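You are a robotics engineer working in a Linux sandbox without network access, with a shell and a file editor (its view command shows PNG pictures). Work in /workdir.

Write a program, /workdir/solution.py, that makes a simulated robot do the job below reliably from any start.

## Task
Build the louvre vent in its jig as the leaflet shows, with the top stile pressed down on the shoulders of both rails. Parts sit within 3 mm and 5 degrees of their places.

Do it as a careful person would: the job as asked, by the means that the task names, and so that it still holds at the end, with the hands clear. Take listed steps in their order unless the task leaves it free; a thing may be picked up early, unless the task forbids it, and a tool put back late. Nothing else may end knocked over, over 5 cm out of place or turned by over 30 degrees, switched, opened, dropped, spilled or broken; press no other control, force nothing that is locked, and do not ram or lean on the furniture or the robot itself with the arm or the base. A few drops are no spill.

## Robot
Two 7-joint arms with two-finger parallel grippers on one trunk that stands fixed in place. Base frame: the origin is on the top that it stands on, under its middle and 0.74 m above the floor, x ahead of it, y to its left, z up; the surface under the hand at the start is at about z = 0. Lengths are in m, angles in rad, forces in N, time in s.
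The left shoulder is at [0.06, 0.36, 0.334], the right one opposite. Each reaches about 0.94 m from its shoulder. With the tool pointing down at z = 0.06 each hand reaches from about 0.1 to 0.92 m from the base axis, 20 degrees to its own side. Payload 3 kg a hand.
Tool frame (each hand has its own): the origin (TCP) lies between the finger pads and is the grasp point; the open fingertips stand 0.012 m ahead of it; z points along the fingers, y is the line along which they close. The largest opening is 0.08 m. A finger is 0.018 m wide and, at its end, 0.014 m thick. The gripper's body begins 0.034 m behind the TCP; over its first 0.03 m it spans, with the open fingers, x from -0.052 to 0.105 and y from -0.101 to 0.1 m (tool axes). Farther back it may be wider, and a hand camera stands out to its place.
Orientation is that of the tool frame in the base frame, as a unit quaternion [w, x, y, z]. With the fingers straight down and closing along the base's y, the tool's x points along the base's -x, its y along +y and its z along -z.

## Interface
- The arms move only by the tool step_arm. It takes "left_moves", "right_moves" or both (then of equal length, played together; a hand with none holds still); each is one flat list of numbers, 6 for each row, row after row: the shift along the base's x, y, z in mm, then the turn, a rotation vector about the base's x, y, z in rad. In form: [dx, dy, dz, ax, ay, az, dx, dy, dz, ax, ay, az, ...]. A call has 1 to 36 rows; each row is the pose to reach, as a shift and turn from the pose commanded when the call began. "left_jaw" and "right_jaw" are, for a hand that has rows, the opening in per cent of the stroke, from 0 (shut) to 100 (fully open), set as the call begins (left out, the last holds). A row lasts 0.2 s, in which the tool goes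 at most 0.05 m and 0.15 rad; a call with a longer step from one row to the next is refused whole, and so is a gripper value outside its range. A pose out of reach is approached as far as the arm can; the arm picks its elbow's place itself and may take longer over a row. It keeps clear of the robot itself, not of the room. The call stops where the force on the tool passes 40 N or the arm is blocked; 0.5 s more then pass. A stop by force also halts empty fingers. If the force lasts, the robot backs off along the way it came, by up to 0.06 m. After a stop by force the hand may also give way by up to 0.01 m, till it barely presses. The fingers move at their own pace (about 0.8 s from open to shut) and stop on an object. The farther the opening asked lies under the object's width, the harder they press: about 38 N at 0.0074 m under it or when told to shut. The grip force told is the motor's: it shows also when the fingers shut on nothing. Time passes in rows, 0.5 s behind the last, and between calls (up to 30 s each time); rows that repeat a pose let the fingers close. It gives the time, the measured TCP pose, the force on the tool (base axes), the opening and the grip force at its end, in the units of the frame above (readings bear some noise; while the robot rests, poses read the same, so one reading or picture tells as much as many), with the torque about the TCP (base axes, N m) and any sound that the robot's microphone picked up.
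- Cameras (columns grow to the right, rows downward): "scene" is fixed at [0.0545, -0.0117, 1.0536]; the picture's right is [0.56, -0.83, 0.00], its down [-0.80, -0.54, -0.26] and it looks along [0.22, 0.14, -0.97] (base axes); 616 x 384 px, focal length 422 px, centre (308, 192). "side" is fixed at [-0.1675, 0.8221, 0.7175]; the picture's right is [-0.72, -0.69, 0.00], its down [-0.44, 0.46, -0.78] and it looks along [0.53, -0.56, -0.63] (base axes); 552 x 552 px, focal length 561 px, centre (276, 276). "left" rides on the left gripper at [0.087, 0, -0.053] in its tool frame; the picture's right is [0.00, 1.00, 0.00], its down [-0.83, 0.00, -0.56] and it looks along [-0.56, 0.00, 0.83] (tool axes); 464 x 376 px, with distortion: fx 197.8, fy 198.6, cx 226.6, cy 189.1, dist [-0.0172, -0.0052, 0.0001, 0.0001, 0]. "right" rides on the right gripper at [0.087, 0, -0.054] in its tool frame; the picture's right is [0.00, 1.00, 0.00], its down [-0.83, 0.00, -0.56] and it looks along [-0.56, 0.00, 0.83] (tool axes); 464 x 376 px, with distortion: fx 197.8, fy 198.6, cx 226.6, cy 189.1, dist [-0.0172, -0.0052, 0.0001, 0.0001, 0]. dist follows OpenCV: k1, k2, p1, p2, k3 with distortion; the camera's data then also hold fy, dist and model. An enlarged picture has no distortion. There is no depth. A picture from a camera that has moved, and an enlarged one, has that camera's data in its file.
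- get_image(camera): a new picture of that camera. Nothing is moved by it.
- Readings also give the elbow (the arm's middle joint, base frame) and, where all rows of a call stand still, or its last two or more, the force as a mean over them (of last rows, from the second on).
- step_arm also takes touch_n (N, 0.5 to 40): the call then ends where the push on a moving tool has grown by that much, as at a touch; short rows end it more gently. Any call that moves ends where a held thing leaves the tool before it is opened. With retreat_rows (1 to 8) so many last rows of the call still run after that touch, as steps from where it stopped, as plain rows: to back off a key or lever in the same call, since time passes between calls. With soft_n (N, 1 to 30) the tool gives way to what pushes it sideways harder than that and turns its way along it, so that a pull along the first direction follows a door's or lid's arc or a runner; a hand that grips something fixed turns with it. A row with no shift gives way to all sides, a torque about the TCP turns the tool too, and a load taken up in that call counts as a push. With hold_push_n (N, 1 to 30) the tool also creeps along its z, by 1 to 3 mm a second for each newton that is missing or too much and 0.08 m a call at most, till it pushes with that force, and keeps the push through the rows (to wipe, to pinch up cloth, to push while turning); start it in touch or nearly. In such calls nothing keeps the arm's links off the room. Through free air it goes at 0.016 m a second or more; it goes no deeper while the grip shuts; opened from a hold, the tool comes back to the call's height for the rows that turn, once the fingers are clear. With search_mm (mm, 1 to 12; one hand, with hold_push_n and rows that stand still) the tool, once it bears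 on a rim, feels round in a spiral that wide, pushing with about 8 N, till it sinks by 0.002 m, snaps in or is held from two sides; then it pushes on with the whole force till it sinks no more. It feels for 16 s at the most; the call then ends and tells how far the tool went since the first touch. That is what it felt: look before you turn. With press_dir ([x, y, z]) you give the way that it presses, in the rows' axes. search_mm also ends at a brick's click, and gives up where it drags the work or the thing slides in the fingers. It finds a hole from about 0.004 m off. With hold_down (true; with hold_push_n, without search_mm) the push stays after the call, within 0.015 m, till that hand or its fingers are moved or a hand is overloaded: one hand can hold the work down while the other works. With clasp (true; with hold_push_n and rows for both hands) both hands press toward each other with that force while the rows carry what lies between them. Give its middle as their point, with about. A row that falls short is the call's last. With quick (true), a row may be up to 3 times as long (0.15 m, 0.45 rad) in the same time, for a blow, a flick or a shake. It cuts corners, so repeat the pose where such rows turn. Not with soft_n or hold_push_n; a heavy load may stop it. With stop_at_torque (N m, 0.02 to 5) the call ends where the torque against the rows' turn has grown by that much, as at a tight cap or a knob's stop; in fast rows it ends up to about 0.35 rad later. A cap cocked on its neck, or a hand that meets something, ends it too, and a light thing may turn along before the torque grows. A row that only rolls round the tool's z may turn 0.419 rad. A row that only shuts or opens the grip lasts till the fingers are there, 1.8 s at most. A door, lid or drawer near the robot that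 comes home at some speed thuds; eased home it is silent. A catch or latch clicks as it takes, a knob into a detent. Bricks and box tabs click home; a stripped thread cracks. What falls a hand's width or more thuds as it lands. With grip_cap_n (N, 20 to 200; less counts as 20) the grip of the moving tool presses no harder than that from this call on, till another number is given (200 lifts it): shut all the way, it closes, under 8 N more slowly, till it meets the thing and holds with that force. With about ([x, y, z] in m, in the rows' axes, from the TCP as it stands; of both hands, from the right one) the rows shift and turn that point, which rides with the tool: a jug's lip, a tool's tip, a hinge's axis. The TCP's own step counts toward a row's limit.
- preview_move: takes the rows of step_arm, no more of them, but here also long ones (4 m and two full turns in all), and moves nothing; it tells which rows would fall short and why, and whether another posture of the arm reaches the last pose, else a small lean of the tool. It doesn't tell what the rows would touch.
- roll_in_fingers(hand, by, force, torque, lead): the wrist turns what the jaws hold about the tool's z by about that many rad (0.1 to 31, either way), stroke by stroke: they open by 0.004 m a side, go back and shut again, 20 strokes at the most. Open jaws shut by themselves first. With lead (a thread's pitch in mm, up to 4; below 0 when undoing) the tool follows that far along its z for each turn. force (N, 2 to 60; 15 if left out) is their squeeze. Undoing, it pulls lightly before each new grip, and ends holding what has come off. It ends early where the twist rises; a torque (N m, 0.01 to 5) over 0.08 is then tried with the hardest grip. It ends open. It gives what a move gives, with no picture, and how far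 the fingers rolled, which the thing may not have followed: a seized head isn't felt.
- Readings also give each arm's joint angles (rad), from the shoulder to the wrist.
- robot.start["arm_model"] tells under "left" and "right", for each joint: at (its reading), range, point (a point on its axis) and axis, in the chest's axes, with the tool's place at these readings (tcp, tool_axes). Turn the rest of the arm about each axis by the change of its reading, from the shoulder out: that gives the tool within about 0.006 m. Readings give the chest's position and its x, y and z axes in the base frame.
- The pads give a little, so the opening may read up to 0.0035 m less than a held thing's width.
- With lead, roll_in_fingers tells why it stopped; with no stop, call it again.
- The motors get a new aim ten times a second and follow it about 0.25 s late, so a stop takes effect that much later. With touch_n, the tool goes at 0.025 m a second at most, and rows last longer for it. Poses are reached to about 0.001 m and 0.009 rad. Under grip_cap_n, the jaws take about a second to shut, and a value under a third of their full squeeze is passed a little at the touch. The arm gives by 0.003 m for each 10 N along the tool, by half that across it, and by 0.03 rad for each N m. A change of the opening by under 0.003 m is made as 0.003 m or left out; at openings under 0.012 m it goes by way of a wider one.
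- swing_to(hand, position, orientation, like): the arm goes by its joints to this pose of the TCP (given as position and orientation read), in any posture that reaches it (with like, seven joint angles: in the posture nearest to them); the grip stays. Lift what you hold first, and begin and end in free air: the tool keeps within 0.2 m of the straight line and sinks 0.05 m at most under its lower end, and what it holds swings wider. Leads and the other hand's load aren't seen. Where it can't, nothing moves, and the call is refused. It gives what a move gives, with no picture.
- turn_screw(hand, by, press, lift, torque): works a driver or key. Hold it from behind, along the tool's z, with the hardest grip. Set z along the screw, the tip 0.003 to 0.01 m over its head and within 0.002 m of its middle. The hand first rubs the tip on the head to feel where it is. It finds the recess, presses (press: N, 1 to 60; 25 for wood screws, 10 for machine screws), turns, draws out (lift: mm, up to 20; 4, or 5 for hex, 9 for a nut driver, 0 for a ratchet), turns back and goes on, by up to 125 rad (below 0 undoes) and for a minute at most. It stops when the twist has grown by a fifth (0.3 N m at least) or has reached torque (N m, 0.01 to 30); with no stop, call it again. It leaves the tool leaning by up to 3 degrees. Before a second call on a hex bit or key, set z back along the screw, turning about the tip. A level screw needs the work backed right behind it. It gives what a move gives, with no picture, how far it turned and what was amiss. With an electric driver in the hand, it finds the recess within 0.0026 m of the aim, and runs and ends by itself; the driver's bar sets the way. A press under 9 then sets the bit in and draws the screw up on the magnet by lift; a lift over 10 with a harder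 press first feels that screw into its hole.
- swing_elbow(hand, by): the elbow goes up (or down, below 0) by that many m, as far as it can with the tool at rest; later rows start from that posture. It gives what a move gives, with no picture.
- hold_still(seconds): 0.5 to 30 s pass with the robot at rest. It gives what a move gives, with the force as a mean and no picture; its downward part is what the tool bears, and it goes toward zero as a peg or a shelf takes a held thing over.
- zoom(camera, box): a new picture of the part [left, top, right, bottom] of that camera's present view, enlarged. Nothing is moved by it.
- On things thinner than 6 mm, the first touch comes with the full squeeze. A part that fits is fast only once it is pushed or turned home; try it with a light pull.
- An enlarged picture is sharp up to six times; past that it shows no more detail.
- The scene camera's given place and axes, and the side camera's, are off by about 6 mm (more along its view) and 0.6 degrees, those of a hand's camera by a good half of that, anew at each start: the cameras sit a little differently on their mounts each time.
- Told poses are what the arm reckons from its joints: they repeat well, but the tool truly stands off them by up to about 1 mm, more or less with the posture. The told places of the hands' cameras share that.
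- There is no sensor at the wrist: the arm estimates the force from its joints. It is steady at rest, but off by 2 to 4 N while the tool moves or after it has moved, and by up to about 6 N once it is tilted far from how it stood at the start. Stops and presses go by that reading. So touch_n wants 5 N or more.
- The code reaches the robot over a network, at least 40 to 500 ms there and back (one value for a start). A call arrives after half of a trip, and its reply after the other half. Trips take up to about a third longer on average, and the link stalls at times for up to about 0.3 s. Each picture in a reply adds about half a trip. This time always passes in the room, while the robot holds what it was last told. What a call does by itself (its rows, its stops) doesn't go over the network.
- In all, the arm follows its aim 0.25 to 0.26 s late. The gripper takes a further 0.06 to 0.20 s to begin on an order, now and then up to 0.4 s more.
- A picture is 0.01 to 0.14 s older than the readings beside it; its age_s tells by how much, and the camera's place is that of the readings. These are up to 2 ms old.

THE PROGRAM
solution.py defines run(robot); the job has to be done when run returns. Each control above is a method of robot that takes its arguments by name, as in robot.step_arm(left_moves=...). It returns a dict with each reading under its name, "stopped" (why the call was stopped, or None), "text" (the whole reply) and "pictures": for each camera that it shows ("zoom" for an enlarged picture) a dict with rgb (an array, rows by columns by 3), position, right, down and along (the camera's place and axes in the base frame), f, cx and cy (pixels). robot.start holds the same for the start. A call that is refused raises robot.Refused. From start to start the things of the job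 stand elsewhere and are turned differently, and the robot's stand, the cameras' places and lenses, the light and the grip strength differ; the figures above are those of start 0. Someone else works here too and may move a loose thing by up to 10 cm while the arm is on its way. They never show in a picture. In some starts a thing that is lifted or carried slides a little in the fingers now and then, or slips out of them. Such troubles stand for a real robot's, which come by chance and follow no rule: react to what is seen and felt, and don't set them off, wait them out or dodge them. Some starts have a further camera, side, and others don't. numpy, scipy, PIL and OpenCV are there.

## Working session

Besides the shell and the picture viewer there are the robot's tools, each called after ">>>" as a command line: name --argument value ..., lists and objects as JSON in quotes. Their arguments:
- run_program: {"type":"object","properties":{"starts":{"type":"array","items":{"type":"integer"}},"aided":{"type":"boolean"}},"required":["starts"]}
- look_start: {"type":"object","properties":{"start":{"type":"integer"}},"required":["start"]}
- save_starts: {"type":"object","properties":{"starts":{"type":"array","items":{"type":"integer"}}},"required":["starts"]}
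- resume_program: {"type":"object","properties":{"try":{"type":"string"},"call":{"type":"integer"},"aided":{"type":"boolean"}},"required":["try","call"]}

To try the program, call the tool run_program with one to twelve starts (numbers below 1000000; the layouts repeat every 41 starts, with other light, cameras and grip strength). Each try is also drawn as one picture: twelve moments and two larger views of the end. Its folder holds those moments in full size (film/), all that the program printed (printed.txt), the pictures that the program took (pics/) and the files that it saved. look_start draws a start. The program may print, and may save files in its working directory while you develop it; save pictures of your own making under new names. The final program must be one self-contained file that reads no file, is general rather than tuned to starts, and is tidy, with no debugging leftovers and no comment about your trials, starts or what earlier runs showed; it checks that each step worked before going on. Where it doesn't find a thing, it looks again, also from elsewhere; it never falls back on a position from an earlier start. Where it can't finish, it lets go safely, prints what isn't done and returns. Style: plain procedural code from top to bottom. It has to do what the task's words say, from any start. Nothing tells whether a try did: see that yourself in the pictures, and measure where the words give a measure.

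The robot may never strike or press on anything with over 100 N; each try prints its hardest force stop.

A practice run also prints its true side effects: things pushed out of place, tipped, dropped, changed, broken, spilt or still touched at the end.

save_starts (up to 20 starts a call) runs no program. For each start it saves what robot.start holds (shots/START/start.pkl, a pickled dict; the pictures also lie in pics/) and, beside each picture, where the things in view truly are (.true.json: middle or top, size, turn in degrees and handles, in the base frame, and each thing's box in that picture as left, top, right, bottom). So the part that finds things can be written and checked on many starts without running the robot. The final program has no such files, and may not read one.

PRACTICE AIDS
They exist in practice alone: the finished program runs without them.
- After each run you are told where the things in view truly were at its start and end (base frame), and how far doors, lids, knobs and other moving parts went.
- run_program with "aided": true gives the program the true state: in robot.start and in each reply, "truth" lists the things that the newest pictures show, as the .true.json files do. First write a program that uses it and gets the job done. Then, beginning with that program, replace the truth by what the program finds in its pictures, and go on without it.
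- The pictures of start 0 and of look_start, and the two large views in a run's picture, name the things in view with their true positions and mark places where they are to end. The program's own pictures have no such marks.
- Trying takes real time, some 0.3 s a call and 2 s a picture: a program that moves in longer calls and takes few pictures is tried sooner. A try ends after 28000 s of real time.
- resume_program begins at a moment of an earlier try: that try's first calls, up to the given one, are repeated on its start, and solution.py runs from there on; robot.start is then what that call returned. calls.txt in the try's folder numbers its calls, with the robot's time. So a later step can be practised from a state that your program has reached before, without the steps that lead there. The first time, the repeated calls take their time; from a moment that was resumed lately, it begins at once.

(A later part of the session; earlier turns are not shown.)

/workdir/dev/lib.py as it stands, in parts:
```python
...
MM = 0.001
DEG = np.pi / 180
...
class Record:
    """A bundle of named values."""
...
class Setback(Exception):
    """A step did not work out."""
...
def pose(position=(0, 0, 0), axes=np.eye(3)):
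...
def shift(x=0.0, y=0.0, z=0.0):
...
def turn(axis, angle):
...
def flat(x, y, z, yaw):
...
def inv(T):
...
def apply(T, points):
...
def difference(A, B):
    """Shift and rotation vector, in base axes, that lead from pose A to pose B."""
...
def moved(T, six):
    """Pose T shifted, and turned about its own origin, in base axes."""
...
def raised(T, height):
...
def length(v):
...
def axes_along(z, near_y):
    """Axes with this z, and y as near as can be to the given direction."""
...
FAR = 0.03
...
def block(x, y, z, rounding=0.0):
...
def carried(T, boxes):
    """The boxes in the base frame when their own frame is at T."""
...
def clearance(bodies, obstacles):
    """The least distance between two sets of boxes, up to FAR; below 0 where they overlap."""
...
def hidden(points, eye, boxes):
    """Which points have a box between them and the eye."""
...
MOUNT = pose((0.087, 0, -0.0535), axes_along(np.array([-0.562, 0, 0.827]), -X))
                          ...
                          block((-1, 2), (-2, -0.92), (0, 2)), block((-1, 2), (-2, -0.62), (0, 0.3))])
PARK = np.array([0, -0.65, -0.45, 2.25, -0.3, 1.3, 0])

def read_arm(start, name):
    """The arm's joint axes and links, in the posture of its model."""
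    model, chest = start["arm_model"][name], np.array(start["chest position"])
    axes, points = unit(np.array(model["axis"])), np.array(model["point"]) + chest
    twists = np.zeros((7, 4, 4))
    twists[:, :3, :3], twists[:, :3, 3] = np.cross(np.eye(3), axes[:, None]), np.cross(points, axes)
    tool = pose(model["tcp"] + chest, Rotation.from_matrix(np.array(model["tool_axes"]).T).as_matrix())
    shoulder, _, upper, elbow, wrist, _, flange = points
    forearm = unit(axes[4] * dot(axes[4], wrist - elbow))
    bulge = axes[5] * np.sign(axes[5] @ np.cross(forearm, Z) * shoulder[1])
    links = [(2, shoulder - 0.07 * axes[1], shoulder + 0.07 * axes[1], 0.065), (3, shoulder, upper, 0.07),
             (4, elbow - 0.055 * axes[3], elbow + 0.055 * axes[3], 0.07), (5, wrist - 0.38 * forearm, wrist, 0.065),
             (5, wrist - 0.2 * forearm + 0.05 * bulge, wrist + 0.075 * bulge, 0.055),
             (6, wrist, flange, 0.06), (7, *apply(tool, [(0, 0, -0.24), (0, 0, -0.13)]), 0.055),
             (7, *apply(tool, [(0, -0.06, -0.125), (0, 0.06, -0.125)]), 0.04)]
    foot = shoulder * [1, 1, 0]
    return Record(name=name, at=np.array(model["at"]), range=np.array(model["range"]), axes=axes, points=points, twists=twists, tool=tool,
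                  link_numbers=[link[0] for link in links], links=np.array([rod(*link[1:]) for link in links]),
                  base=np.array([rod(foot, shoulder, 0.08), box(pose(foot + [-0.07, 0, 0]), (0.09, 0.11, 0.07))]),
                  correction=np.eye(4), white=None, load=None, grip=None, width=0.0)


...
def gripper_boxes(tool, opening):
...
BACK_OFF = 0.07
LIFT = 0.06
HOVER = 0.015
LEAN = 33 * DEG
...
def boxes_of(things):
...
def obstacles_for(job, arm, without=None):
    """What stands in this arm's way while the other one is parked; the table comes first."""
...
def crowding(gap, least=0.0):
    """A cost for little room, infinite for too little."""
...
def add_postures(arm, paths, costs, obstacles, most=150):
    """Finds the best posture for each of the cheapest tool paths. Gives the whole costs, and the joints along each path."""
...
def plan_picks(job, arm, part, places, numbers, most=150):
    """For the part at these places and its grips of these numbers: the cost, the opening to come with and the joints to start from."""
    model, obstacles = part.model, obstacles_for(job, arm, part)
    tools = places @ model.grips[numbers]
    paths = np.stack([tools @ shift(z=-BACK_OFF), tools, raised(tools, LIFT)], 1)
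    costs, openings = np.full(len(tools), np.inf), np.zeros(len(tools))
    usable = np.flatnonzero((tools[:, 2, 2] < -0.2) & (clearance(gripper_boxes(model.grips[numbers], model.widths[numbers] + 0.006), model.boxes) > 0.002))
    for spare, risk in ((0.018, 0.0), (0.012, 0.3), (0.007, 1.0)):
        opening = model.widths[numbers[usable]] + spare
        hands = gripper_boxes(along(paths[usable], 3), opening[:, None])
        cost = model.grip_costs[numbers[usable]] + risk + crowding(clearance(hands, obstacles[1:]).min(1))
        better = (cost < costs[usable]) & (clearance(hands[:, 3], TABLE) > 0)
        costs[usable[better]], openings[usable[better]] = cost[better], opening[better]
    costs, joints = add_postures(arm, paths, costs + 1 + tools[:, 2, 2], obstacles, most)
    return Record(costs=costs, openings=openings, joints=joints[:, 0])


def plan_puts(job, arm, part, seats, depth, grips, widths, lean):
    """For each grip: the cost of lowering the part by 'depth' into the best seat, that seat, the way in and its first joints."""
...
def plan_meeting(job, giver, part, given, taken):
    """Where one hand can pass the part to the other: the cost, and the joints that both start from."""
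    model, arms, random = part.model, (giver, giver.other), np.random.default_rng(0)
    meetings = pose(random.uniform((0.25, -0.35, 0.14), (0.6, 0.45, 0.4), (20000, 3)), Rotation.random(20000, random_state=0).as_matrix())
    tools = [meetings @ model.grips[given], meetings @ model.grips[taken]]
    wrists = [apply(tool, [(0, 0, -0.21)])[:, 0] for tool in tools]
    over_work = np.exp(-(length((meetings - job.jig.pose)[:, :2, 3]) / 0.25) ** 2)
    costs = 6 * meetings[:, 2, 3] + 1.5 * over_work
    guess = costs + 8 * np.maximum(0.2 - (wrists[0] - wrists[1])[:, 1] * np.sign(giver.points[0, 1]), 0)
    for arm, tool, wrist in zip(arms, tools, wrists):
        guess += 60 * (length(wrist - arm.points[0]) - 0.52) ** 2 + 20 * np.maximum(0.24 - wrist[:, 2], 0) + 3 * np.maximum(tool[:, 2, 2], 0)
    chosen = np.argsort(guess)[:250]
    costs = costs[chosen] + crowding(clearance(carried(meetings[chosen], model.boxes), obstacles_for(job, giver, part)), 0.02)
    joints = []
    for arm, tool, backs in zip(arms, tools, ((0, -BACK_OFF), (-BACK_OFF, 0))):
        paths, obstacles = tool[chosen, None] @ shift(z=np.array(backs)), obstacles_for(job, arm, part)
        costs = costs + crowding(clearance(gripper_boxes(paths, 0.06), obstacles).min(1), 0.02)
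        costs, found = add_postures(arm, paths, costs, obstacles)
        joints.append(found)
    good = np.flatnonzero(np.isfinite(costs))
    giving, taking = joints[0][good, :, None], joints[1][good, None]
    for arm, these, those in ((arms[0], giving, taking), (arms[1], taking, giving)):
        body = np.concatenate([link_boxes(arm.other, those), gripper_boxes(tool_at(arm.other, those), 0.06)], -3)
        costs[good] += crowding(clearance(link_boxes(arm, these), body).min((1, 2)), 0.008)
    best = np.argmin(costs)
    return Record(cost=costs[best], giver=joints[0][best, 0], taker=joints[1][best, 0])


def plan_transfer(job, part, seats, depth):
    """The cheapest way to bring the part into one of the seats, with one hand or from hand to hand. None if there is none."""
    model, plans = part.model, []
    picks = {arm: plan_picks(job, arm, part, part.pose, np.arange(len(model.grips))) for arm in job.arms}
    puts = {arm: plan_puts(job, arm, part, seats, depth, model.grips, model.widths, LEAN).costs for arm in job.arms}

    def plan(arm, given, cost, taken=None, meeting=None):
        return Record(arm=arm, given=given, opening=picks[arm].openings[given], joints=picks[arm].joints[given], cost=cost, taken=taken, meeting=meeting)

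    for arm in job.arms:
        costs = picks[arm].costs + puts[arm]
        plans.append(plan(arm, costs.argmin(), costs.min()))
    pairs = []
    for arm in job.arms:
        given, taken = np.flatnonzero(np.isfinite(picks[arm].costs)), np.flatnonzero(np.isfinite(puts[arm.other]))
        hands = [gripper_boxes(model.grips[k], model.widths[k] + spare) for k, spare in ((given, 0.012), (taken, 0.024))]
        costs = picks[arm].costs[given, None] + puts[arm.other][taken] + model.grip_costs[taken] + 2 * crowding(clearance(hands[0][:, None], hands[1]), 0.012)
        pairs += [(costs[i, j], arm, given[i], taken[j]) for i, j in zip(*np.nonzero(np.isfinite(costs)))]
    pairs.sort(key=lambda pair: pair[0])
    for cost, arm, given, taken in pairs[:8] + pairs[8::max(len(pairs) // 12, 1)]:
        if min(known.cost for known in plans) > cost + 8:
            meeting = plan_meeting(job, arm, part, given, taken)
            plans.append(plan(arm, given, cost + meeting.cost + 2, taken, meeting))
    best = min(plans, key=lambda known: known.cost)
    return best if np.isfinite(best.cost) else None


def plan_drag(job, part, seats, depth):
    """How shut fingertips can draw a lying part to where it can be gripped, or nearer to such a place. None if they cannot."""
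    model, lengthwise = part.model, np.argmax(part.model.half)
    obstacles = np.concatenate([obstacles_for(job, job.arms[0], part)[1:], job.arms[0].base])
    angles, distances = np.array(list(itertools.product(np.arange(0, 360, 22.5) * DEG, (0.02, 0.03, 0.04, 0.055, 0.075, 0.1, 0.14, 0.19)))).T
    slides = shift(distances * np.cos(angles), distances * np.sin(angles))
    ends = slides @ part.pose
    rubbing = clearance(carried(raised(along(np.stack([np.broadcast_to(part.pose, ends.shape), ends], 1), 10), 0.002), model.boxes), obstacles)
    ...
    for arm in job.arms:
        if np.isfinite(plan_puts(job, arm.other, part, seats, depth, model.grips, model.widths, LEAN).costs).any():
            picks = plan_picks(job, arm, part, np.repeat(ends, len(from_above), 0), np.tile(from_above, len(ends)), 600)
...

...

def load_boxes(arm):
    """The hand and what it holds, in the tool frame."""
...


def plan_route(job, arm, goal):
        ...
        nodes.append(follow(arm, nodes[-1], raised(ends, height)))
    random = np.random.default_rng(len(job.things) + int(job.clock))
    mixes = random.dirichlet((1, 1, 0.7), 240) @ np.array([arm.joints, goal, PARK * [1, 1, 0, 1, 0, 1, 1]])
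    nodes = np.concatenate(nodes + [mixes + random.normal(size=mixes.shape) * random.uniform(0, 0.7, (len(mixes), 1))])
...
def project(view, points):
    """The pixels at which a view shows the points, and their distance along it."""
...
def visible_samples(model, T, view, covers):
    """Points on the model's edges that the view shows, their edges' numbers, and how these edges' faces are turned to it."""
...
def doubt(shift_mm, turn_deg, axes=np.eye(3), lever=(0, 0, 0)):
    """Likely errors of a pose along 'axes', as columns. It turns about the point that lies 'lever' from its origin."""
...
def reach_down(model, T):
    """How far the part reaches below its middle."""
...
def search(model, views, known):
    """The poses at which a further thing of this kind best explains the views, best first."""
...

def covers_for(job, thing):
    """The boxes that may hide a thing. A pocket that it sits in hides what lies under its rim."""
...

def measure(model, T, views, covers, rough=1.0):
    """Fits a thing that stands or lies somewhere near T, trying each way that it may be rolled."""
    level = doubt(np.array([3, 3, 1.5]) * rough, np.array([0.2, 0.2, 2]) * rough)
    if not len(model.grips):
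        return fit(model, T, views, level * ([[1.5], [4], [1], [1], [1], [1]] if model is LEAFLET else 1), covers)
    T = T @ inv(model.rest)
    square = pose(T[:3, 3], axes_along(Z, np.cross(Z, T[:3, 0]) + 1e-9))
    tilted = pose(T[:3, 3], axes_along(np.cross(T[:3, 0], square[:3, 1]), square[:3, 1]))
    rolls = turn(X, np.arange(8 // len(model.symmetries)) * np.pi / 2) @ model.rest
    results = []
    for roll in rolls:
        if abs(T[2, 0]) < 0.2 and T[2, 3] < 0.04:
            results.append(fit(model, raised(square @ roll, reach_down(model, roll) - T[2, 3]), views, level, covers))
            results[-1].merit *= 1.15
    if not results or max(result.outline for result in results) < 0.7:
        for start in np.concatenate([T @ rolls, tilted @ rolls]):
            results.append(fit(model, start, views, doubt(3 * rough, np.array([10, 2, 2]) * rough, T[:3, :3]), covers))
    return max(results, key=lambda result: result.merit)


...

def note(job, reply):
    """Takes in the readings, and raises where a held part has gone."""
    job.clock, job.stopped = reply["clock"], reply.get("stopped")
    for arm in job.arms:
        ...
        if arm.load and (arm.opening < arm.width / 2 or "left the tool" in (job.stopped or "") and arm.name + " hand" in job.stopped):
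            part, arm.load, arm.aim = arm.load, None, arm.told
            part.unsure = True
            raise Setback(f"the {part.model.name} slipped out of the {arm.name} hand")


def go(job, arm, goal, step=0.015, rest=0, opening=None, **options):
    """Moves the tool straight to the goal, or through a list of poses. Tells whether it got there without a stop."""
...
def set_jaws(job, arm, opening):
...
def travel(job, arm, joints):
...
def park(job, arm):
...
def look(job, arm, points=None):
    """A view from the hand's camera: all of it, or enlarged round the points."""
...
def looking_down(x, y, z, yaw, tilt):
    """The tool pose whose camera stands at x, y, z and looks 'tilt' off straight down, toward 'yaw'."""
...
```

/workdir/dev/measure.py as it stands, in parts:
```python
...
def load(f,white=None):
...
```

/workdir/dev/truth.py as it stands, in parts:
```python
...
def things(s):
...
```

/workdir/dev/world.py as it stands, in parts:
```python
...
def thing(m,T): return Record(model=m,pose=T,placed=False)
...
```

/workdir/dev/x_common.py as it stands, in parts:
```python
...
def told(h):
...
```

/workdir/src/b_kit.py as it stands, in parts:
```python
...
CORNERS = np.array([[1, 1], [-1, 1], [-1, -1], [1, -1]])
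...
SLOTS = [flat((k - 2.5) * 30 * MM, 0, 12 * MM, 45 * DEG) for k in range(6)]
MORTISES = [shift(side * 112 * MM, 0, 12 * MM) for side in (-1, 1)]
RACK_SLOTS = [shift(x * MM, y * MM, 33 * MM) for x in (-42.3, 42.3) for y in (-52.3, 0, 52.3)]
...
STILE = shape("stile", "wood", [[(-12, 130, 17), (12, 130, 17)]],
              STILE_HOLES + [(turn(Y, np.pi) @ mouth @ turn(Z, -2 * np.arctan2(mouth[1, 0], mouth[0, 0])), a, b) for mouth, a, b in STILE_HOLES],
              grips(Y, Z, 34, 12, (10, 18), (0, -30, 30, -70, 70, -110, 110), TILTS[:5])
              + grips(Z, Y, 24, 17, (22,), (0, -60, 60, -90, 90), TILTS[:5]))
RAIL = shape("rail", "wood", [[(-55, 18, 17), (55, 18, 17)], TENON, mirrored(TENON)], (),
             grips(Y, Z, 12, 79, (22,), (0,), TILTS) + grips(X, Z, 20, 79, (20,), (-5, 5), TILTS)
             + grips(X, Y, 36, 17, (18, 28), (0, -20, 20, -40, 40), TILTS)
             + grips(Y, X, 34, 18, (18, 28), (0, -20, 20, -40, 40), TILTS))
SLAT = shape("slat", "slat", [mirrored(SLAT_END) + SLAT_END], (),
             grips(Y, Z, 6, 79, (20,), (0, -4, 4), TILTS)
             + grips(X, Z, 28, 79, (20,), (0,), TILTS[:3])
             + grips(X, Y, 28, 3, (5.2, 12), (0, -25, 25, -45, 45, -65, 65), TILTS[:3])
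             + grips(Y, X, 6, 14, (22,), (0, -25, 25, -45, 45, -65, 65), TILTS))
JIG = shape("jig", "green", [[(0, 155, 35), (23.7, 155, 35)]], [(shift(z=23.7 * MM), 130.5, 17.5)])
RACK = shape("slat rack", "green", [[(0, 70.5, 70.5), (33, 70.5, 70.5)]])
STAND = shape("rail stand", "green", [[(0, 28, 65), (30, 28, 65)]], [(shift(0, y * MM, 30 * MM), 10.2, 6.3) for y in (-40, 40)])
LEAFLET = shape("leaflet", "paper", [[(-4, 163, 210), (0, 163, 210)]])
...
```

```bash
cd /workdir && python3 - <<'E'
p='src/c_arm.py'; s=open(p).read()
s=s.replace("PARK = np.array([0, -0.65, -0.45, 2.25, -0.3, 1.3, 0])","PARK = np.array([0, -0.6, -0.55, 2.15, 0, 1.8, -2.05])")
s=s.replace("correction=np.eye(4), white=None,","lens=start[\"pictures\"][name], correction=np.eye(4), white=None,")
open(p,'w').write(s)

p='src/d_plan.py'; s=open(p).read()
a=s.index("def plan_transfer"); b=s.index("def plan_drag")
s=s[:a]+'''def plan_transfer(job, part, step):
    """The cheapest way to bring the part into a seat of this step, with one hand or from hand to hand. None if there is none."""
    model, holders = part.model, [arm for arm in job.arms if arm.load is part]
    grips = np.concatenate([model.grips, [arm.grip for arm in holders] or np.zeros((0, 4, 4))])
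    widths = np.r_[model.widths, [arm.width for arm in holders]]
    puts = {arm: plan_puts(job, arm, part, step.seats, step.depth, grips, widths, LEAN) for arm in job.arms}
    picks, plans, pairs = {}, [], []
    for arm in job.arms:
        if holders:
            picks[arm] = Record(costs=np.r_[np.full(len(model.grips), np.inf), 0 if arm in holders else np.inf])
        else:
            picks[arm] = plan_picks(job, arm, part, part.pose, np.arange(len(grips)))
        costs = picks[arm].costs + puts[arm].costs
        plans.append(Record(cost=costs.min(), arm=arm, given=costs.argmin(), meeting=None))
        given, taken = np.flatnonzero(np.isfinite(picks[arm].costs)), np.flatnonzero(np.isfinite(puts[arm.other].costs[:len(model.grips)]))
        hands = [gripper_boxes(grips[k], widths[k] + spare) for k, spare in ((given, 0.012), (taken, 0.024))]
        costs = picks[arm].costs[given, None] + puts[arm.other].costs[taken] + part.grip_costs[taken] + 2 * crowding(clearance(hands[0][:, None], hands[1]), 0.012)
        pairs += [(costs[i, j], arm, given[i], taken[j]) for i, j in zip(*np.nonzero(np.isfinite(costs)))]
    pairs.sort(key=lambda pair: pair[0])
    for cost, arm, given, taken in pairs[:8] + pairs[8::max(len(pairs) // 12, 1)]:
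        if min(known.cost for known in plans) > cost + 8:
            meeting = plan_meeting(job, arm, part, grips[given], grips[taken])
            plans.append(Record(cost=cost + meeting.cost + 2, arm=arm, given=given, taken=taken, meeting=meeting))
    best = min(plans, key=lambda known: known.cost)
    best.picks, best.puts = picks[best.arm], puts[best.arm]
    return best if np.isfinite(best.cost) else None


'''+s[b:]
s=s.replace("tools = [meetings @ model.grips[given], meetings @ model.grips[taken]]","tools = [meetings @ given, meetings @ taken]")
s=s.replace("def plan_drag(job, part, seats, depth):","def plan_drag(job, part, step):").replace("plan_puts(job, arm.other, part, seats, depth, model.grips","plan_puts(job, arm.other, part, step.seats, step.depth, model.grips")
s=s.replace("cost = model.grip_costs[numbers[usable]]","cost = part.grip_costs[numbers[usable]]")
s=s.replace('''def load_boxes(arm):''','''def plan_press(job, part, spot):
    """The arm that presses on this spot of the part with shut fingertips, and its joints above the spot."""
    tools = pose(spot) @ turn(Z, np.arange(0, 360, 15) * DEG) @ turn(Y, np.pi) @ shift(z=-0.012)
    paths, plans = np.stack([raised(tools, 0.035), tools], 1), []
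    for arm in job.arms:
        obstacles = obstacles_for(job, arm, part)
        costs, joints = add_postures(arm, paths, crowding(clearance(gripper_boxes(tools, 0.0), obstacles), -0.012), obstacles)
        plans.append((costs.min() + np.abs(arm.other.joints - PARK).max(), arm, joints[costs.argmin(), 0]))
    cost, arm, joints = min(plans, key=lambda plan: plan[0])
    if not np.isfinite(cost):
        raise Setback(f"no hand can press on the {part.model.name}")
    return arm, joints


def plan_looks(job, arm, points, covers, distance, count):
    """Stations (cost, joints) from which the arm's camera sees the points, each from another side."""
    yaw, tilt, roll = job.random.uniform((-np.pi, 0, -np.pi), (np.pi, 45 * DEG, np.pi), (300, 3)).T
    cameras = pose(points.mean(0)) @ turn(Z, yaw) @ turn(X, np.pi + tilt) @ turn(Z, roll) @ shift(z=-distance) @ turn(X, -10 * DEG)
    tools, obstacles = cameras @ inv(MOUNT), obstacles_for(job, arm)
    blocked = hidden(np.tile(points, (len(tools), 1)), np.repeat(cameras[:, :3, 3], len(points), 0), covers).reshape(len(tools), -1).mean(1)
    costs = 4 * blocked + crowding(clearance(gripper_boxes(tools, 0.08), obstacles), 0.025)
    costs, joints = add_postures(arm, np.stack([tools, tools], 1), costs, obstacles, 100)
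    stations, here = [], arm.joints
    while len(stations) < count and np.isfinite(costs).any():
        best = np.argmin(costs + np.nan_to_num(0.5 * np.abs(joints[:, 0] - here).max(1)))
        here = joints[best, 0]
        stations.append((costs[best], here))
        costs = costs + 2 * np.exp(-(length(difference(cameras[best], cameras)[:, 3:]) / (60 * DEG)) ** 2)
        costs = costs + 3 * np.exp(-(length((cameras - cameras[best])[:, :3, 3]) / distance / (30 * DEG)) ** 2)
    return stations


def load_boxes(arm):''')
s=s.replace('''    random = np.random.default_rng(len(job.things) + int(job.clock))
''','''    random = job.random
''')
s=s.replace("model, arms, random = part.model, (giver, giver.other), np.random.default_rng(0)","model, arms, random = part.model, (giver, giver.other), job.random").replace("Rotation.random(20000, random_state=0)","Rotation.from_quat(random.normal(size=(20000, 4)))")
open(p,'w').write(s)

p='src/g_act.py'; s=open(p).read()
s=s.replace('''            part.unsure = True
''','''            forget(job, part)
''')
s=s.replace('''def note(job, reply):''','''def forget(job, thing):
    """Marks a thing as one to be looked for, first round the place where it was."""
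    job.things.remove(thing)
    job.last_seen = thing.pose[:3, 3] * [1, 1, 0]


def note(job, reply):''')
s=s.replace("job.clock, job.stopped = reply[\"clock\"], reply.get(\"stopped\")","job.stopped = reply.get(\"stopped\")")
s=s.replace('''            part, arm.load, arm.aim = arm.load, None, arm.told
            forget(job, part)
''','''            part, arm.load, arm.aim = arm.load, None, arm.told
            if arm.other.load is not part:
                forget(job, part)
''')
open(p,'w').write(s)

p='src/f_find.py'; s=open(p).read()
a=s.index("def covers_for")
s=s[:a]+'''def measure(model, T, views, covers, rough=1.0):
    """Fits a thing that stands or lies somewhere near T, trying each way that it may be rolled."""
    level = doubt(np.array([3, 3, 1.5]) * rough, np.array([0.2, 0.2, 2]) * rough)
    if len(model.grips):
        T = T @ inv(model.rest)
        square = pose(T[:3, 3] * [1, 1, 0], axes_along(Z, np.cross(Z, T[:3, 0]) + 1e-9))
        tilted = pose(T[:3, 3], axes_along(np.cross(T[:3, 0], square[:3, 1]), square[:3, 1]))
        rolls = turn(X, np.arange(8 // len(model.symmetries)) * np.pi / 2) @ model.rest
        starts = raised(square @ rolls, reach_down(model, rolls)) if abs(T[2, 0]) < 0.2 and T[2, 3] < 0.04 else []
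    else:
        starts = T @ shift(y=np.arange(-3, 4) * 0.02 if model is LEAFLET else np.zeros(1))
    results = [fit(model, start, views, level, covers) for start in starts]
    for result in results:
        result.merit *= 1.15
    if len(model.grips) and all(result.outline < 0.8 for result in results):
        free = doubt(3 * rough, np.array([10, 2, 2]) * rough, T[:3, :3])
        results += [fit(model, start, views, free, covers) for start in np.concatenate([T @ rolls, tilted @ rolls])]
    return max(results, key=lambda result: result.merit)
'''
open(p,'w').write(s)

p='src/b_kit.py'; s=open(p).read()
s+='''KIT = {JIG: 1, RACK: 1, STAND: 1, SLAT: 6, LEAFLET: 1, STILE: 2, RAIL: 2}
'''
open(p,'w').write(s)
E
cat > src/h_know.py <<'E'


# ---------------------------------------------------------------- knowing where everything is

SURVEY = ((0.36, 0.14, 0.5, 22), (0.24, 0.06, 0.52, 0), (0.32, 0.45, 0.52, 8))
UNSEEN_THINGS = Record(model=Record(boxes=block((0.2, 1), (-0.6, 0.9), (0, 0.28))[None]), pose=np.eye(4))


def all_of(job, model):
    return [thing for thing in job.things if thing.model is model]


def corners(thing):
    return apply(thing.pose, thing.model.edges[~thing.model.hollow, 0])


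def others(job, *things):
    return boxes_of([thing for thing in job.things if thing not in things])


def occupant(job, model, seat, proud=0.002):
    """The part that sits in this seat, or stands in it up to 'proud' too high."""
    for part in all_of(job, model):
        errors = difference(seat @ model.symmetries, part.pose)
        if (length(errors[0, :2]) < 0.005 and -0.004 < errors[0, 2] < proud and length(errors[:, 3:]).min() < 5 * DEG
                and not any(arm.load is part for arm in job.arms)):
            return part
    return None


def steps_of(job):
    """The steps of the leaflet in their order: the kind of part, its seats, and how deep it goes into them."""
    pocket = raised(job.jig.pose, 0.024)
    bottom = occupant(job, STILE, pocket)
    base = bottom.pose if bottom else pocket
    slots = sorted(raised(base @ SLOTS, 0.055), key=lambda slot: -slot[1, 3])
    return ([Record(name="the bottom stile", model=STILE, seats=pocket[None], depth=0.012)]
            + [Record(name=f"slat {k + 1}", model=SLAT, seats=slot[None], depth=0.024) for k, slot in enumerate(slots)]
            + [Record(name="the rails", model=RAIL, seats=raised(base @ MORTISES, 0.055), depth=0.024),
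               Record(name="the top stile", model=STILE, seats=raised(base, 0.134)[None], depth=0.024)])


def fit_standing(job, part, views):
    """Fits a slat or rail that stands in a hole, where it may lean and stand proud."""
    T = part.pose
    return fit(part.model, T, views, doubt((1, 1, 2), (1.5, 1.5, 1), T[:3, :3], -0.067 * np.sign(T[2, 2]) * T[:3, 2]), others(job, part))


def add_thing(job, model, T):
    job.things.append(Record(model=model, pose=T, grip_costs=model.grip_costs.copy(), studied=False))
    return job.things[-1]


def find_in_rack(job, views):
    """Takes in the slats that stand in the rack, whose square outline doesn't tell which way its slots run."""
    rack, best = all_of(job, RACK)[0], []
    for T in rack.pose @ turn(Z, np.array([0, np.pi / 2])):
        seats = [seat for seat in raised(T @ RACK_SLOTS, 0.052) if not occupant(job, SLAT, seat, 0.02)]
        trial = [add_thing(job, SLAT, seat) for seat in seats]
        results = [result for result in (fit_standing(job, slat, views) for slat in trial) if result.outline > 0.45]
        job.things = [thing for thing in job.things if thing not in trial]
        if sum(result.merit for result in results) > sum(result.merit for result in best):
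            rack.pose, best = T, results
    for result in sorted(best, key=lambda result: -result.merit)[:KIT[SLAT] - len(all_of(job, SLAT))]:
        add_thing(job, SLAT, result.pose).studied = True


def find(job, model, views):
    """Takes in one further thing of this kind, where the views show one."""
    covers = others(job)
    results = [measure(model, T, views, covers, 1.5) for T in search(model, views, job.things)]
    if len(model.grips):
        seats = [seat for step in steps_of(job) if step.model is model for seat in step.seats if not occupant(job, model, seat, 0.02)]
        results += [fit(model, seat, views, doubt(1.5, 1), covers) for seat in seats]
    results = [result for result in results if result.outline > 0.5 and result.merit > 20
               and clearance(carried(result.pose, model.boxes[:1]), boxes_of(all_of(job, model))) > -0.005]
    if results:
        add_thing(job, model, max(results, key=lambda result: result.merit).pose)
    return bool(results)


def missing(job):
    return [model for model, count in KIT.items() if len(all_of(job, model)) < count]


def find_missing(job, views):
    for model in missing(job):
        if model is SLAT and all_of(job, RACK):
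            find_in_rack(job, views)
    for model in sorted(missing(job), key=lambda model: model is SLAT):
        while model in missing(job) and find(job, model, views):
            job.jig = all_of(job, JIG)[0]
        if model is RACK and all_of(job, RACK):
            find_in_rack(job, views)
        if not job.jig:
            return


def survey(job, scatter):
    """Wide views of the whole table from above, with both hands."""
    views = []
    job.things.append(UNSEEN_THINGS)
    try:
        for arm in job.arms:
            park(job, arm.other)
            for x, y, z, tilt in SURVEY + scatter * job.random.uniform(-1, 1, (len(SURVEY), 4)) * [0.12, 0.12, 0.03, 12]:
                tool = looking_down(x, 0.05 + y * np.sign(arm.points[0, 1]), z, 0, tilt * DEG)
                costs, joints = add_postures(arm, np.array([[tool, tool]]), np.zeros(1), obstacles_for(job, arm))
                if np.isfinite(costs[0]):
                    travel(job, arm, joints[0, 0])
                    views.append(look(job, arm))
    finally:
        job.things.remove(UNSEEN_THINGS)
    return views


def tour(job, arms, points, covers, distance, count):
    """Takes the better placed of these arms to stations round the points, and gives it at each of them."""
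    plans = {arm: plan_looks(job, arm, points, covers, distance, count) for arm in arms}
    arm = min(arms, key=lambda arm: sum(cost - 20 for cost, _ in plans[arm]) + 0.3 * np.abs(arm.other.joints - PARK).max())
    park(job, arm.other)
    for _, joints in plans[arm]:
        travel(job, arm, joints)
        yield arm


def take_stock(job):
    """Looks for whatever is missing: round the place where it was, then over the whole table, each time from elsewhere."""
    for attempt in range(4):
        if missing(job) and job.last_seen is not None:
            area = job.last_seen + np.c_[CORNERS * 0.06, np.full(4, 0.02)]
            find_missing(job, [look(job, arm) for arm in tour(job, job.arms, area, others(job), 0.36, 3)])
        if missing(job):
            views = survey(job, attempt > 0 or job.calibrated)
            find_missing(job, views)
            if job.jig and not job.calibrated:
                calibrate(job, views)
    job.last_seen = None


def calibrate(job, wide_views):
    """Finds how the hand cameras truly sit, from near views of the jig, and measures everything anew."""
    jig, sightings = job.jig, []
    for arm in job.arms:
        for _ in tour(job, [arm], corners(jig), others(job, jig), 0.24, 4):
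            view = look(job, arm, corners(jig))
            seen = fit(JIG, jig.pose, [view], doubt(5, 1), others(job, jig))
            if seen.outline > 0.5:
                noise = doubt(0.5, 0.1, lever=(view.pose - jig.pose)[:3, 3])
                sightings.append((view, seen.pose, np.linalg.inv(np.linalg.cholesky(np.linalg.inv(seen.information + 100 * np.eye(6)) + noise @ noise.T))))
    if min(sum(view.arm is arm for view, _, _ in sightings) for arm in job.arms) < 2:
        raise Setback("the jig was not seen well enough")

    def unpacked(values):
        place = moved(raised(pose(jig.pose[:3, 3] * [1, 1, 0]), 0) @ turn(Z, np.arctan2(jig.pose[1, 0], jig.pose[0, 0])), np.r_[values[:2], 0, 0, 0, values[2]])
        return place, dict(zip(job.arms, moved(np.eye(4), values[3:].reshape(2, 6))))

    def errors(values):
        place, corrections = unpacked(values)
        return np.concatenate([weights @ difference(seen, view.pose @ inv(view.told @ corrections[view.arm]) @ place) for view, seen, weights in sightings]
                              + [values[3:] / np.tile([0.004] * 3 + [0.006] * 3, 2)])

    jig.pose, corrections = unpacked(least_squares(errors, np.zeros(15), x_scale=MM, loss="soft_l1", f_scale=2).x)
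    for arm in job.arms:
        arm.correction = corrections[arm]
    for view in wide_views:
        view.pose = view.told @ view.arm.correction
    job.things, job.calibrated = [jig], True
    find_missing(job, wide_views)


def study(job, part):
    """Measures a loose part from near by."""
    covers = others(job, part)
    views = [look(job, arm, apply(part.pose, 1.2 * part.model.edges[:, 0])) for arm in tour(job, job.arms, corners(part), covers, 0.27, 2)]
    result = measure(part.model, part.pose, views, covers)
    if result.outline < 0.6:
        forget(job, part)
        raise Setback(f"the {part.model.name} is not where it was")
    part.pose, part.studied = result.pose, True


def work_views(job, points):
    """Views of these points from both hands, each shifted so that it shows the work just where that is known to be."""
    work = occupant(job, STILE, raised(job.jig.pose, 0.024)) or job.jig
    views = [look(job, arm, points) for arm in job.arms]
    for view in views:
        seen = fit(work.model, work.pose, [view], doubt(1, 0.02), others(job, work))
        if seen.outline > 0.4:
            view.pose = work.pose @ inv(seen.pose) @ view.pose
    return views


def measure_load(job, arm, views):
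    """Finds how the part sits in the fingers, where it may have slid and turned about the line of the grip."""
    part = arm.load
    for wide in (1, 4):
        spread = doubt((2 * wide, 1, 2 * wide), (0.6, 2 * wide, 0.6), arm.told[:3, :3], (arm.told - part.pose)[:3, 3])
        result = fit(part.model, part.pose, views, spread, others(job, part))
        if result.outline > 0.7:
            break
    if result.outline < 0.5:
        raise Setback(f"the {part.model.name} in the {arm.name} hand was not seen well enough")
    part.pose, arm.grip = result.pose, inv(result.pose) @ arm.told
E
cat > src/i_job.py <<'E'


# ---------------------------------------------------------------- handling parts

def feel(job, arm, goal, force=8.0, step=0.005):
    """Moves slowly toward the goal till something is touched. Gives how far short of it the tool ends."""
    go(job, arm, goal, step=step, touch_n=force)
    return length((goal - arm.told)[:3, 3])


def let_go(job, arm, spare, back):
    arm.load = None
    set_jaws(job, arm, arm.width + spare)
    feel(job, arm, arm.aim @ shift(z=-back), 12)


def close_on(job, arm, part, number):
    """Takes hold of the part, which lies before the open fingers, with its grip of this number."""
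    grip, width = part.model.grips[number], part.model.widths[number]
    goal, start = part.pose @ grip, arm.aim
    feel(job, arm, goal @ shift(z=0.015 - BACK_OFF))
    if feel(job, arm, goal) < 0.004:
        opening = arm.opening
        go(job, arm, arm.aim, rest=4, opening=0)
        if -0.005 < arm.opening - width < 0.003:
            arm.load, arm.grip, arm.width = part, grip @ inv(goal) @ arm.told, width
            return
        set_jaws(job, arm, opening)
    feel(job, arm, start, 15)
    part.grip_costs[number] += 2
    part.studied = False
    raise Setback(f"the {arm.name} hand did not get hold of the {part.model.name}")


def look_again(job, arm, part):
    """Checks from the hand's place that a loose part still lies where it was."""
    view = look(job, arm, apply(part.pose, 1.3 * part.model.edges[:, 0]))
    standing = abs(part.pose[2, part.model.half.argmax()]) > 0.95
    result = fit_standing(job, part, [view]) if standing else fit(part.model, part.pose, [view], doubt((4, 4, 1), (0.5, 0.5, 2)), others(job, part))
    if result.count > 20 and result.outline < 0.55:
        forget(job, part)
        raise Setback(f"the {part.model.name} is not where it was")
    change, part.pose = difference(part.pose, result.pose), result.pose
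    if length(change[:3]) > 0.005 or length(change[3:]) > 5 * DEG:
        part.studied = False
        raise Setback(f"the {part.model.name} has shifted")


def pick(job, part, plan):
    arm = plan.arm
    park(job, arm.other)
    set_jaws(job, arm, plan.picks.openings[plan.given])
    travel(job, arm, plan.picks.joints[plan.given])
    look_again(job, arm, part)
    close_on(job, arm, part, plan.given)
    part.studied = False
    if feel(job, arm, raised(arm.aim, LIFT), 25) > 0.02:
        let_go(job, arm, 0.01, 0.05)
        part.grip_costs[plan.given] += 2
        raise Setback(f"the {part.model.name} is caught")


def hand_over(job, part, plan):
    giver, taker = plan.arm, plan.arm.other
    park(job, taker)
    travel(job, giver, plan.meeting.giver)
    opening = part.model.widths[plan.taken] + 0.024
    set_jaws(job, taker, opening)
    travel(job, taker, plan.meeting.taker)
    measure_load(job, giver, [look(job, arm, corners(part)) for arm in job.arms])
    hand = gripper_boxes(part.pose @ part.model.grips[plan.taken] @ shift(z=np.linspace(-BACK_OFF, 0, 5)), opening)
    if clearance(hand, gripper_boxes(giver.told, giver.opening + 0.012)).min() < 0.004:
        raise Setback(f"the {part.model.name} has slid in the {giver.name} hand")
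    close_on(job, taker, part, plan.taken)
    let_go(job, giver, 0.012, BACK_OFF)
    park(job, giver)


def drag(job, part, plan):
    """Draws a lying part along the table with shut fingertips."""
    arm = plan.arm
    park(job, arm.other)
    set_jaws(job, arm, 0)
    travel(job, arm, plan.joints)
    look_again(job, arm, part)
    spot = part.pose @ plan.spot
    feel(job, arm, spot @ shift(z=-0.03))
    feel(job, arm, spot @ shift(z=0.006), 6, 0.003)
    part.studied = False
    if length((arm.told - spot)[:3, 3]) < 0.0055:
        go(job, arm, plan.slide @ arm.aim, step=0.006, hold_push_n=7)
        part.pose = plan.slide @ part.pose
    feel(job, arm, arm.told @ shift(z=-BACK_OFF), 20)
    forget(job, part)


def fetch(job, step):
    """Picks up a part for this step, or else draws one to where it can be picked up."""
    seated = [occupant(job, other.model, seat) for other in steps_of(job) for seat in other.seats]
    parts = sorted((part for part in all_of(job, step.model) if part not in seated), key=lambda part: length((part.pose - job.jig.pose)[:2, 3]))
    for part in parts:
        if not part.studied:
            study(job, part)
        plan = plan_transfer(job, part, step)
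        if plan:
            return pick(job, part, plan)
    for part in parts:
        plan = plan_drag(job, part, step)
        if plan:
            return drag(job, part, plan)
    raise Setback(f"no {step.model.name} can be picked up")


def height_over(part, seat):
    return part.pose[2, 3] - seat[2, 3]


def put(job, part, step, plan):
    """Lowers the held part into its seat, pushes it home and lets go."""
    arm, model, seat, planned = plan.arm, part.model, plan.puts.seats[plan.given], plan.arm.grip
    hover = raised(seat, step.depth + HOVER)
    mouth = apply(pose(seat[:3, 3] - (reach_down(model, seat) - step.depth) * Z), np.c_[CORNERS * 0.035, np.zeros(4)])
    park(job, arm.other)
    travel(job, arm, plan.puts.joints[plan.given])
    for attempt in range(4):
        for _ in range(3):
            measure_load(job, arm, work_views(job, np.r_[corners(part), mouth]))
            slid = difference(planned, arm.grip)
            if length(slid[:3]) > 0.006 or length(slid[3:]) > 5 * DEG:
                return
            error = difference(part.pose, hover)
            if length(error[:3]) < 0.002 and length(error[3:]) < 1 * DEG:
                break
            feel(job, arm, hover @ arm.grip)
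        feel(job, arm, raised(seat, step.depth + 0.003) @ arm.grip)
        feel(job, arm, raised(seat, -0.003) @ arm.grip, 7, 0.003)
        if height_over(part, seat) < step.depth - 0.006:
            break
        feel(job, arm, hover @ arm.grip, 20)
    else:
        raise Setback(f"{step.name} did not go in")
    feel(job, arm, raised(seat, -0.012) @ arm.grip, 10 if model is SLAT else 25, 0.002)
    let_go(job, arm, 0.007, 0.05)
    check_seated(job, part, raised(seat, max(height_over(part, seat), 0)))


def check_seated(job, part, place):
    """Measures a part that has been let go or pressed in its seat."""
    part.pose = place
    if part.model is STILE and place[2, 3] < 0.05:
        views = [look(job, arm, corners(part)) for arm in job.arms]
        for view in views:
            view.pose = job.jig.pose @ inv(fit(JIG, job.jig.pose, [view], doubt(1, 0.02), others(job, job.jig)).pose) @ view.pose
    else:
        views = work_views(job, np.r_[corners(part), corners(part) * [1, 1, 0]])
    result = fit(STILE, place, views, doubt((1, 1, 2), 0.7), others(job, part)) if part.model is STILE else fit_standing(job, part, views)
    part.pose = result.pose
    if result.outline < 0.5:
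        forget(job, part)
        raise Setback(f"the {part.model.name} is not in its seat")


def press(job, part, seat):
    """Presses a part that stands in its seat home with shut fingertips: a stile at both its ends."""
    for x in (-0.112, 0.112) if part.model is STILE else (0,):
        spot = apply(part.pose, (x, 0, 0)) + reach_down(part.model, seat) * Z
        arm, joints = plan_press(job, part, spot)
        park(job, arm.other)
        set_jaws(job, arm, 0)
        travel(job, arm, joints)
        above = arm.aim
        feel(job, arm, raised(above, -0.03))
        feel(job, arm, raised(above, -0.05 - height_over(part, seat)), 15 if part.model is SLAT else 32, 0.002)
        feel(job, arm, above, 20)
    check_seated(job, part, raised(part.pose, -height_over(part, seat) / 2))


def set_down(job, arm):
    """Lays the held part on a free piece of the table: flat where the grip allows it, else as it hangs."""
    part, model, count = arm.load, arm.load.model, 60
    spots = flat(*job.random.uniform((0.2, -0.45, 0, -np.pi), (0.6, 0.5, 0, np.pi), (count, 4)).T)
    for axes in (turn(X, job.random.integers(4, size=count) * np.pi / 2) @ model.rest, pose(axes=part.pose[:3, :3])):
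        seats = raised(spots @ axes, reach_down(model, spots @ axes))
        seats = seats[clearance(carried(seats, model.boxes), obstacles_for(job, arm, part)[1:]) >= FAR]
        puts = plan_puts(job, arm, part, seats, 0, arm.grip[None], np.array([arm.width]), 65 * DEG)
        if np.isfinite(puts.costs[0]):
            park(job, arm.other)
            travel(job, arm, puts.joints[0])
            feel(job, arm, raised(puts.seats[0], -0.01) @ arm.grip, 6)
            let_go(job, arm, 0.012, 0.05)
            return forget(job, part)
    raise Setback(f"no place to set the {model.name} down")


# ---------------------------------------------------------------- the job

def open_steps(job):
    """The steps that are not done, each with its empty seats."""
    steps = steps_of(job)
    for step in steps:
        step.seats = np.array([seat for seat in step.seats if not occupant(job, step.model, seat)])
    return [step for step in steps if len(step.seats)]


def work_on(job, step):
    """Does the next thing that this step needs."""
    for arm in job.arms:
        if arm.load:
            plan = arm.load.model is step.model and plan_transfer(job, arm.load, step)
            if not plan:
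                return set_down(job, arm)
            return hand_over(job, arm.load, plan) if plan.meeting else put(job, arm.load, step, plan)
    for seat in step.seats:
        part = occupant(job, step.model, seat, step.depth - 0.005)
        if part:
            return press(job, part, seat)
    return fetch(job, step)


def run(robot):
    np.seterr(all="ignore")
    arms = [read_arm(robot.start, name) for name in ("left", "right")]
    arms[0].other, arms[1].other = arms[1], arms[0]
    job = Record(robot=robot, arms=arms, things=[], jig=None, calibrated=False, last_seen=None, random=np.random.default_rng(0))
    note(job, robot.start)
    for arm in arms:
        arm.aim = arm.told
        go(job, arm, raised(arm.aim, 0.4 - arm.aim[2, 3]), step=0.04)

    setbacks = 0
    for _ in range(100):
        try:
            if not any(arm.load for arm in arms):
                take_stock(job)
            if not job.calibrated or not open_steps(job) or setbacks > 20:
                break
            work_on(job, open_steps(job)[0])
        except (Setback, robot.Refused) as trouble:
            print(trouble)
            setbacks += 1

    for arm in arms:
        park(job, arm)
    print([step.name for step in open_steps(job)])
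E
cat > dev/wrap.py <<'E'


# ======== development wrapper
import time as _t, pickle as _p, functools as _f
np.set_printoptions(precision=1, suppress=True, linewidth=220)
_S = Record(job=None, n=0, depth=0, clock=0.0, truth=[], calls=0)
def _log(*a): print('%6.1f' % _S.clock, '  ' * _S.depth + ' '.join(str(x) for x in a), flush=True)
def _mm(v): return np.round(np.asarray(v) * 1000, 1)
_note = note
def note(job, reply):
    _S.job, _S.clock = job, reply['clock']
    if reply.get('stopped') and 'touch' not in reply['stopped']: _log('STOP', reply['stopped'])
    _note(job, reply)
def _true(model, T):
    key = {'stile': 'stile', 'rail': 'vent rail', 'slat': 'louvre slat'}.get(model.name)
    c = [np.array(t['centre']) for t in _S.truth if key and key in t['name']]
    return '' if not c else 'true-err %s' % _mm(T[:3, 3] - min(c, key=lambda p: length(p - T[:3, 3])))
def _draw(view, model, T, covers):
    im = np.clip(view.rgb * 150, 0, 255).astype(np.uint8)[..., ::-1].copy()
    pts = visible_samples(model, T, view, covers)[0]
    for p in project(view, apply(T, pts))[0]: cv2.circle(im, tuple(np.round(p * 4).astype(int).tolist()), 3, (0, 255, 255), -1, cv2.LINE_AA, 2)
    return im
def _save(tag, views, model, T, covers):
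    _S.n += 1
    if views: cv2.imwrite('f%03d_%s.jpg' % (_S.n, tag), np.hstack([_draw(v, model, T, covers) for v in views[:3]]))
    return 'f%03d' % _S.n
_fit = fit
def fit(model, T, views, spread, covers):
    r = _fit(model, T, views, spread, covers)
    import sys
    fr = sys._getframe(1); names = []
    while fr and len(names) < 4: names.append(fr.f_code.co_name); fr = fr.f_back
    if not set(names) & {'measure', 'find', 'find_in_rack'}:
        who = [n for n in names if n not in ('fit_standing', '<listcomp>', '<genexpr>')][0]
        d = difference(T, r.pose)
        tag = _save(who + '_' + model.name, views, model, r.pose, covers) if who != 'work_views' or r.outline < 0.6 else ''
        _log('fit', who, model.name, tag, 'out %.2f n %d merit %.0f' % (r.outline, r.count, r.merit), 'd', _mm(d[:3]), d[3:] / DEG, _true(model, r.pose) if who != 'work_views' else '')
    return r
_measure = measure
def measure(model, T, views, covers, rough=1.0):
    r = _measure(model, T, views, covers, rough)
    if rough == 1.0: _log('measure', model.name, _save('study', views, model, r.pose, covers), 'out %.2f merit %.0f' % (r.outline, r.merit), _mm(r.pose[:3, 3]), 'up', r.pose[2, :3], _true(model, r.pose))
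    return r
_feel = feel
def feel(job, arm, goal, force=8.0, step=0.005):
    r = _feel(job, arm, goal, force, step)
    if job.stopped or r > 0.002: _log('feel', arm.name, 'F', force, 'short', _mm(r), 'at', _mm(arm.told[:3, 3]), 'force', arm.force, 'load', _mm(arm.load.pose[:3, 3]) if arm.load else '')
    return r
def _traced(name, show):
    fn = globals()[name]
    def inner(*a, **k):
        _log(name, show(*a)); _S.depth += 1
        try: return fn(*a, **k)
        finally: _S.depth -= 1
    globals()[name] = inner
def _g(T): return '%s z%s y%s' % (_mm(T[:3, 3]), T[:3, 2], T[:3, 1])
_traced('survey', lambda job, s: s)
_traced('study', lambda job, part: part.model.name)
_traced('pick', lambda job, part, plan: '%s %s at %s grip %s cost %.1f' % (plan.arm.name, part.model.name, _mm(part.pose[:3, 3]), _g(part.model.grips[plan.given]), plan.cost))
_traced('hand_over', lambda job, part, plan: '%s %s grip %s cost %.1f' % (plan.arm.name, part.model.name, _g(part.model.grips[plan.taken]), plan.cost))
_traced('put', lambda job, part, step, plan: '%s %s cost %.1f' % (plan.arm.name, step.name, plan.cost))
_traced('drag', lambda job, part, plan: '%s %s %s cost %.1f' % (plan.arm.name, part.model.name, _mm(plan.slide[:3, 3]), plan.cost))
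_traced('press', lambda job, part, seat: '%s proud %s' % (part.model.name, _mm(part.pose[2, 3] - seat[2, 3])))
_traced('set_down', lambda job, arm: arm.name)
_calibrate = calibrate
def calibrate(job, views):
    _calibrate(job, views); _log('calibrated jig', _mm(job.jig.pose[:3, 3]), [_mm(difference(np.eye(4), a.correction)) for a in job.arms])
_find_missing = find_missing
def find_missing(job, views):
    before = list(job.things); t = _t.process_time()
    _p.dump(([dict(v.__dict__, arm=v.arm.name) for v in views], [(t_.model.name, t_.pose) for t_ in job.things]), open('views%04d.pkl' % _S.clock, 'wb')) if job.calibrated and len(job.things) > 1 else None
    _find_missing(job, views)
    _log('found (%.0f s)' % (_t.process_time() - t), '; '.join('%s %s' % (x.model.name, _mm(x.pose[:3, 3]).round()) for x in job.things if x not in before and job.calibrated), 'missing', [m.name for m in missing(job)])
_run = run
def run(robot):
    class R:
        start, Refused = robot.start, robot.Refused
        def __getattr__(self, n):
            def call(**k):
                _S.calls += 1
                r = getattr(robot, n)(**k)
                t = r.get('truth')
                if t: _S.truth = t['things'] if isinstance(t, dict) else t
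                return r
            return call
    _run(R())
    _log('cpu %.0f s' % _t.process_time(), 'calls', _S.calls)
E
cat > build.sh <<'E'
#!/bin/sh
cd /workdir/src && cat [a-z]_*.py > ../dev/lib.py && cd .. && python3 -m py_compile dev/lib.py && if [ "$1" = final ]; then cp dev/lib.py solution.py; else cat dev/lib.py dev/wrap.py > solution.py; fi
E
./build.sh && wc dev/lib.py && python3 -m pyflakes dev/lib.py 2>&1 | head
```

```text
 1462  9314 75790 dev/lib.py
python3.13: No module named pyflakes
```

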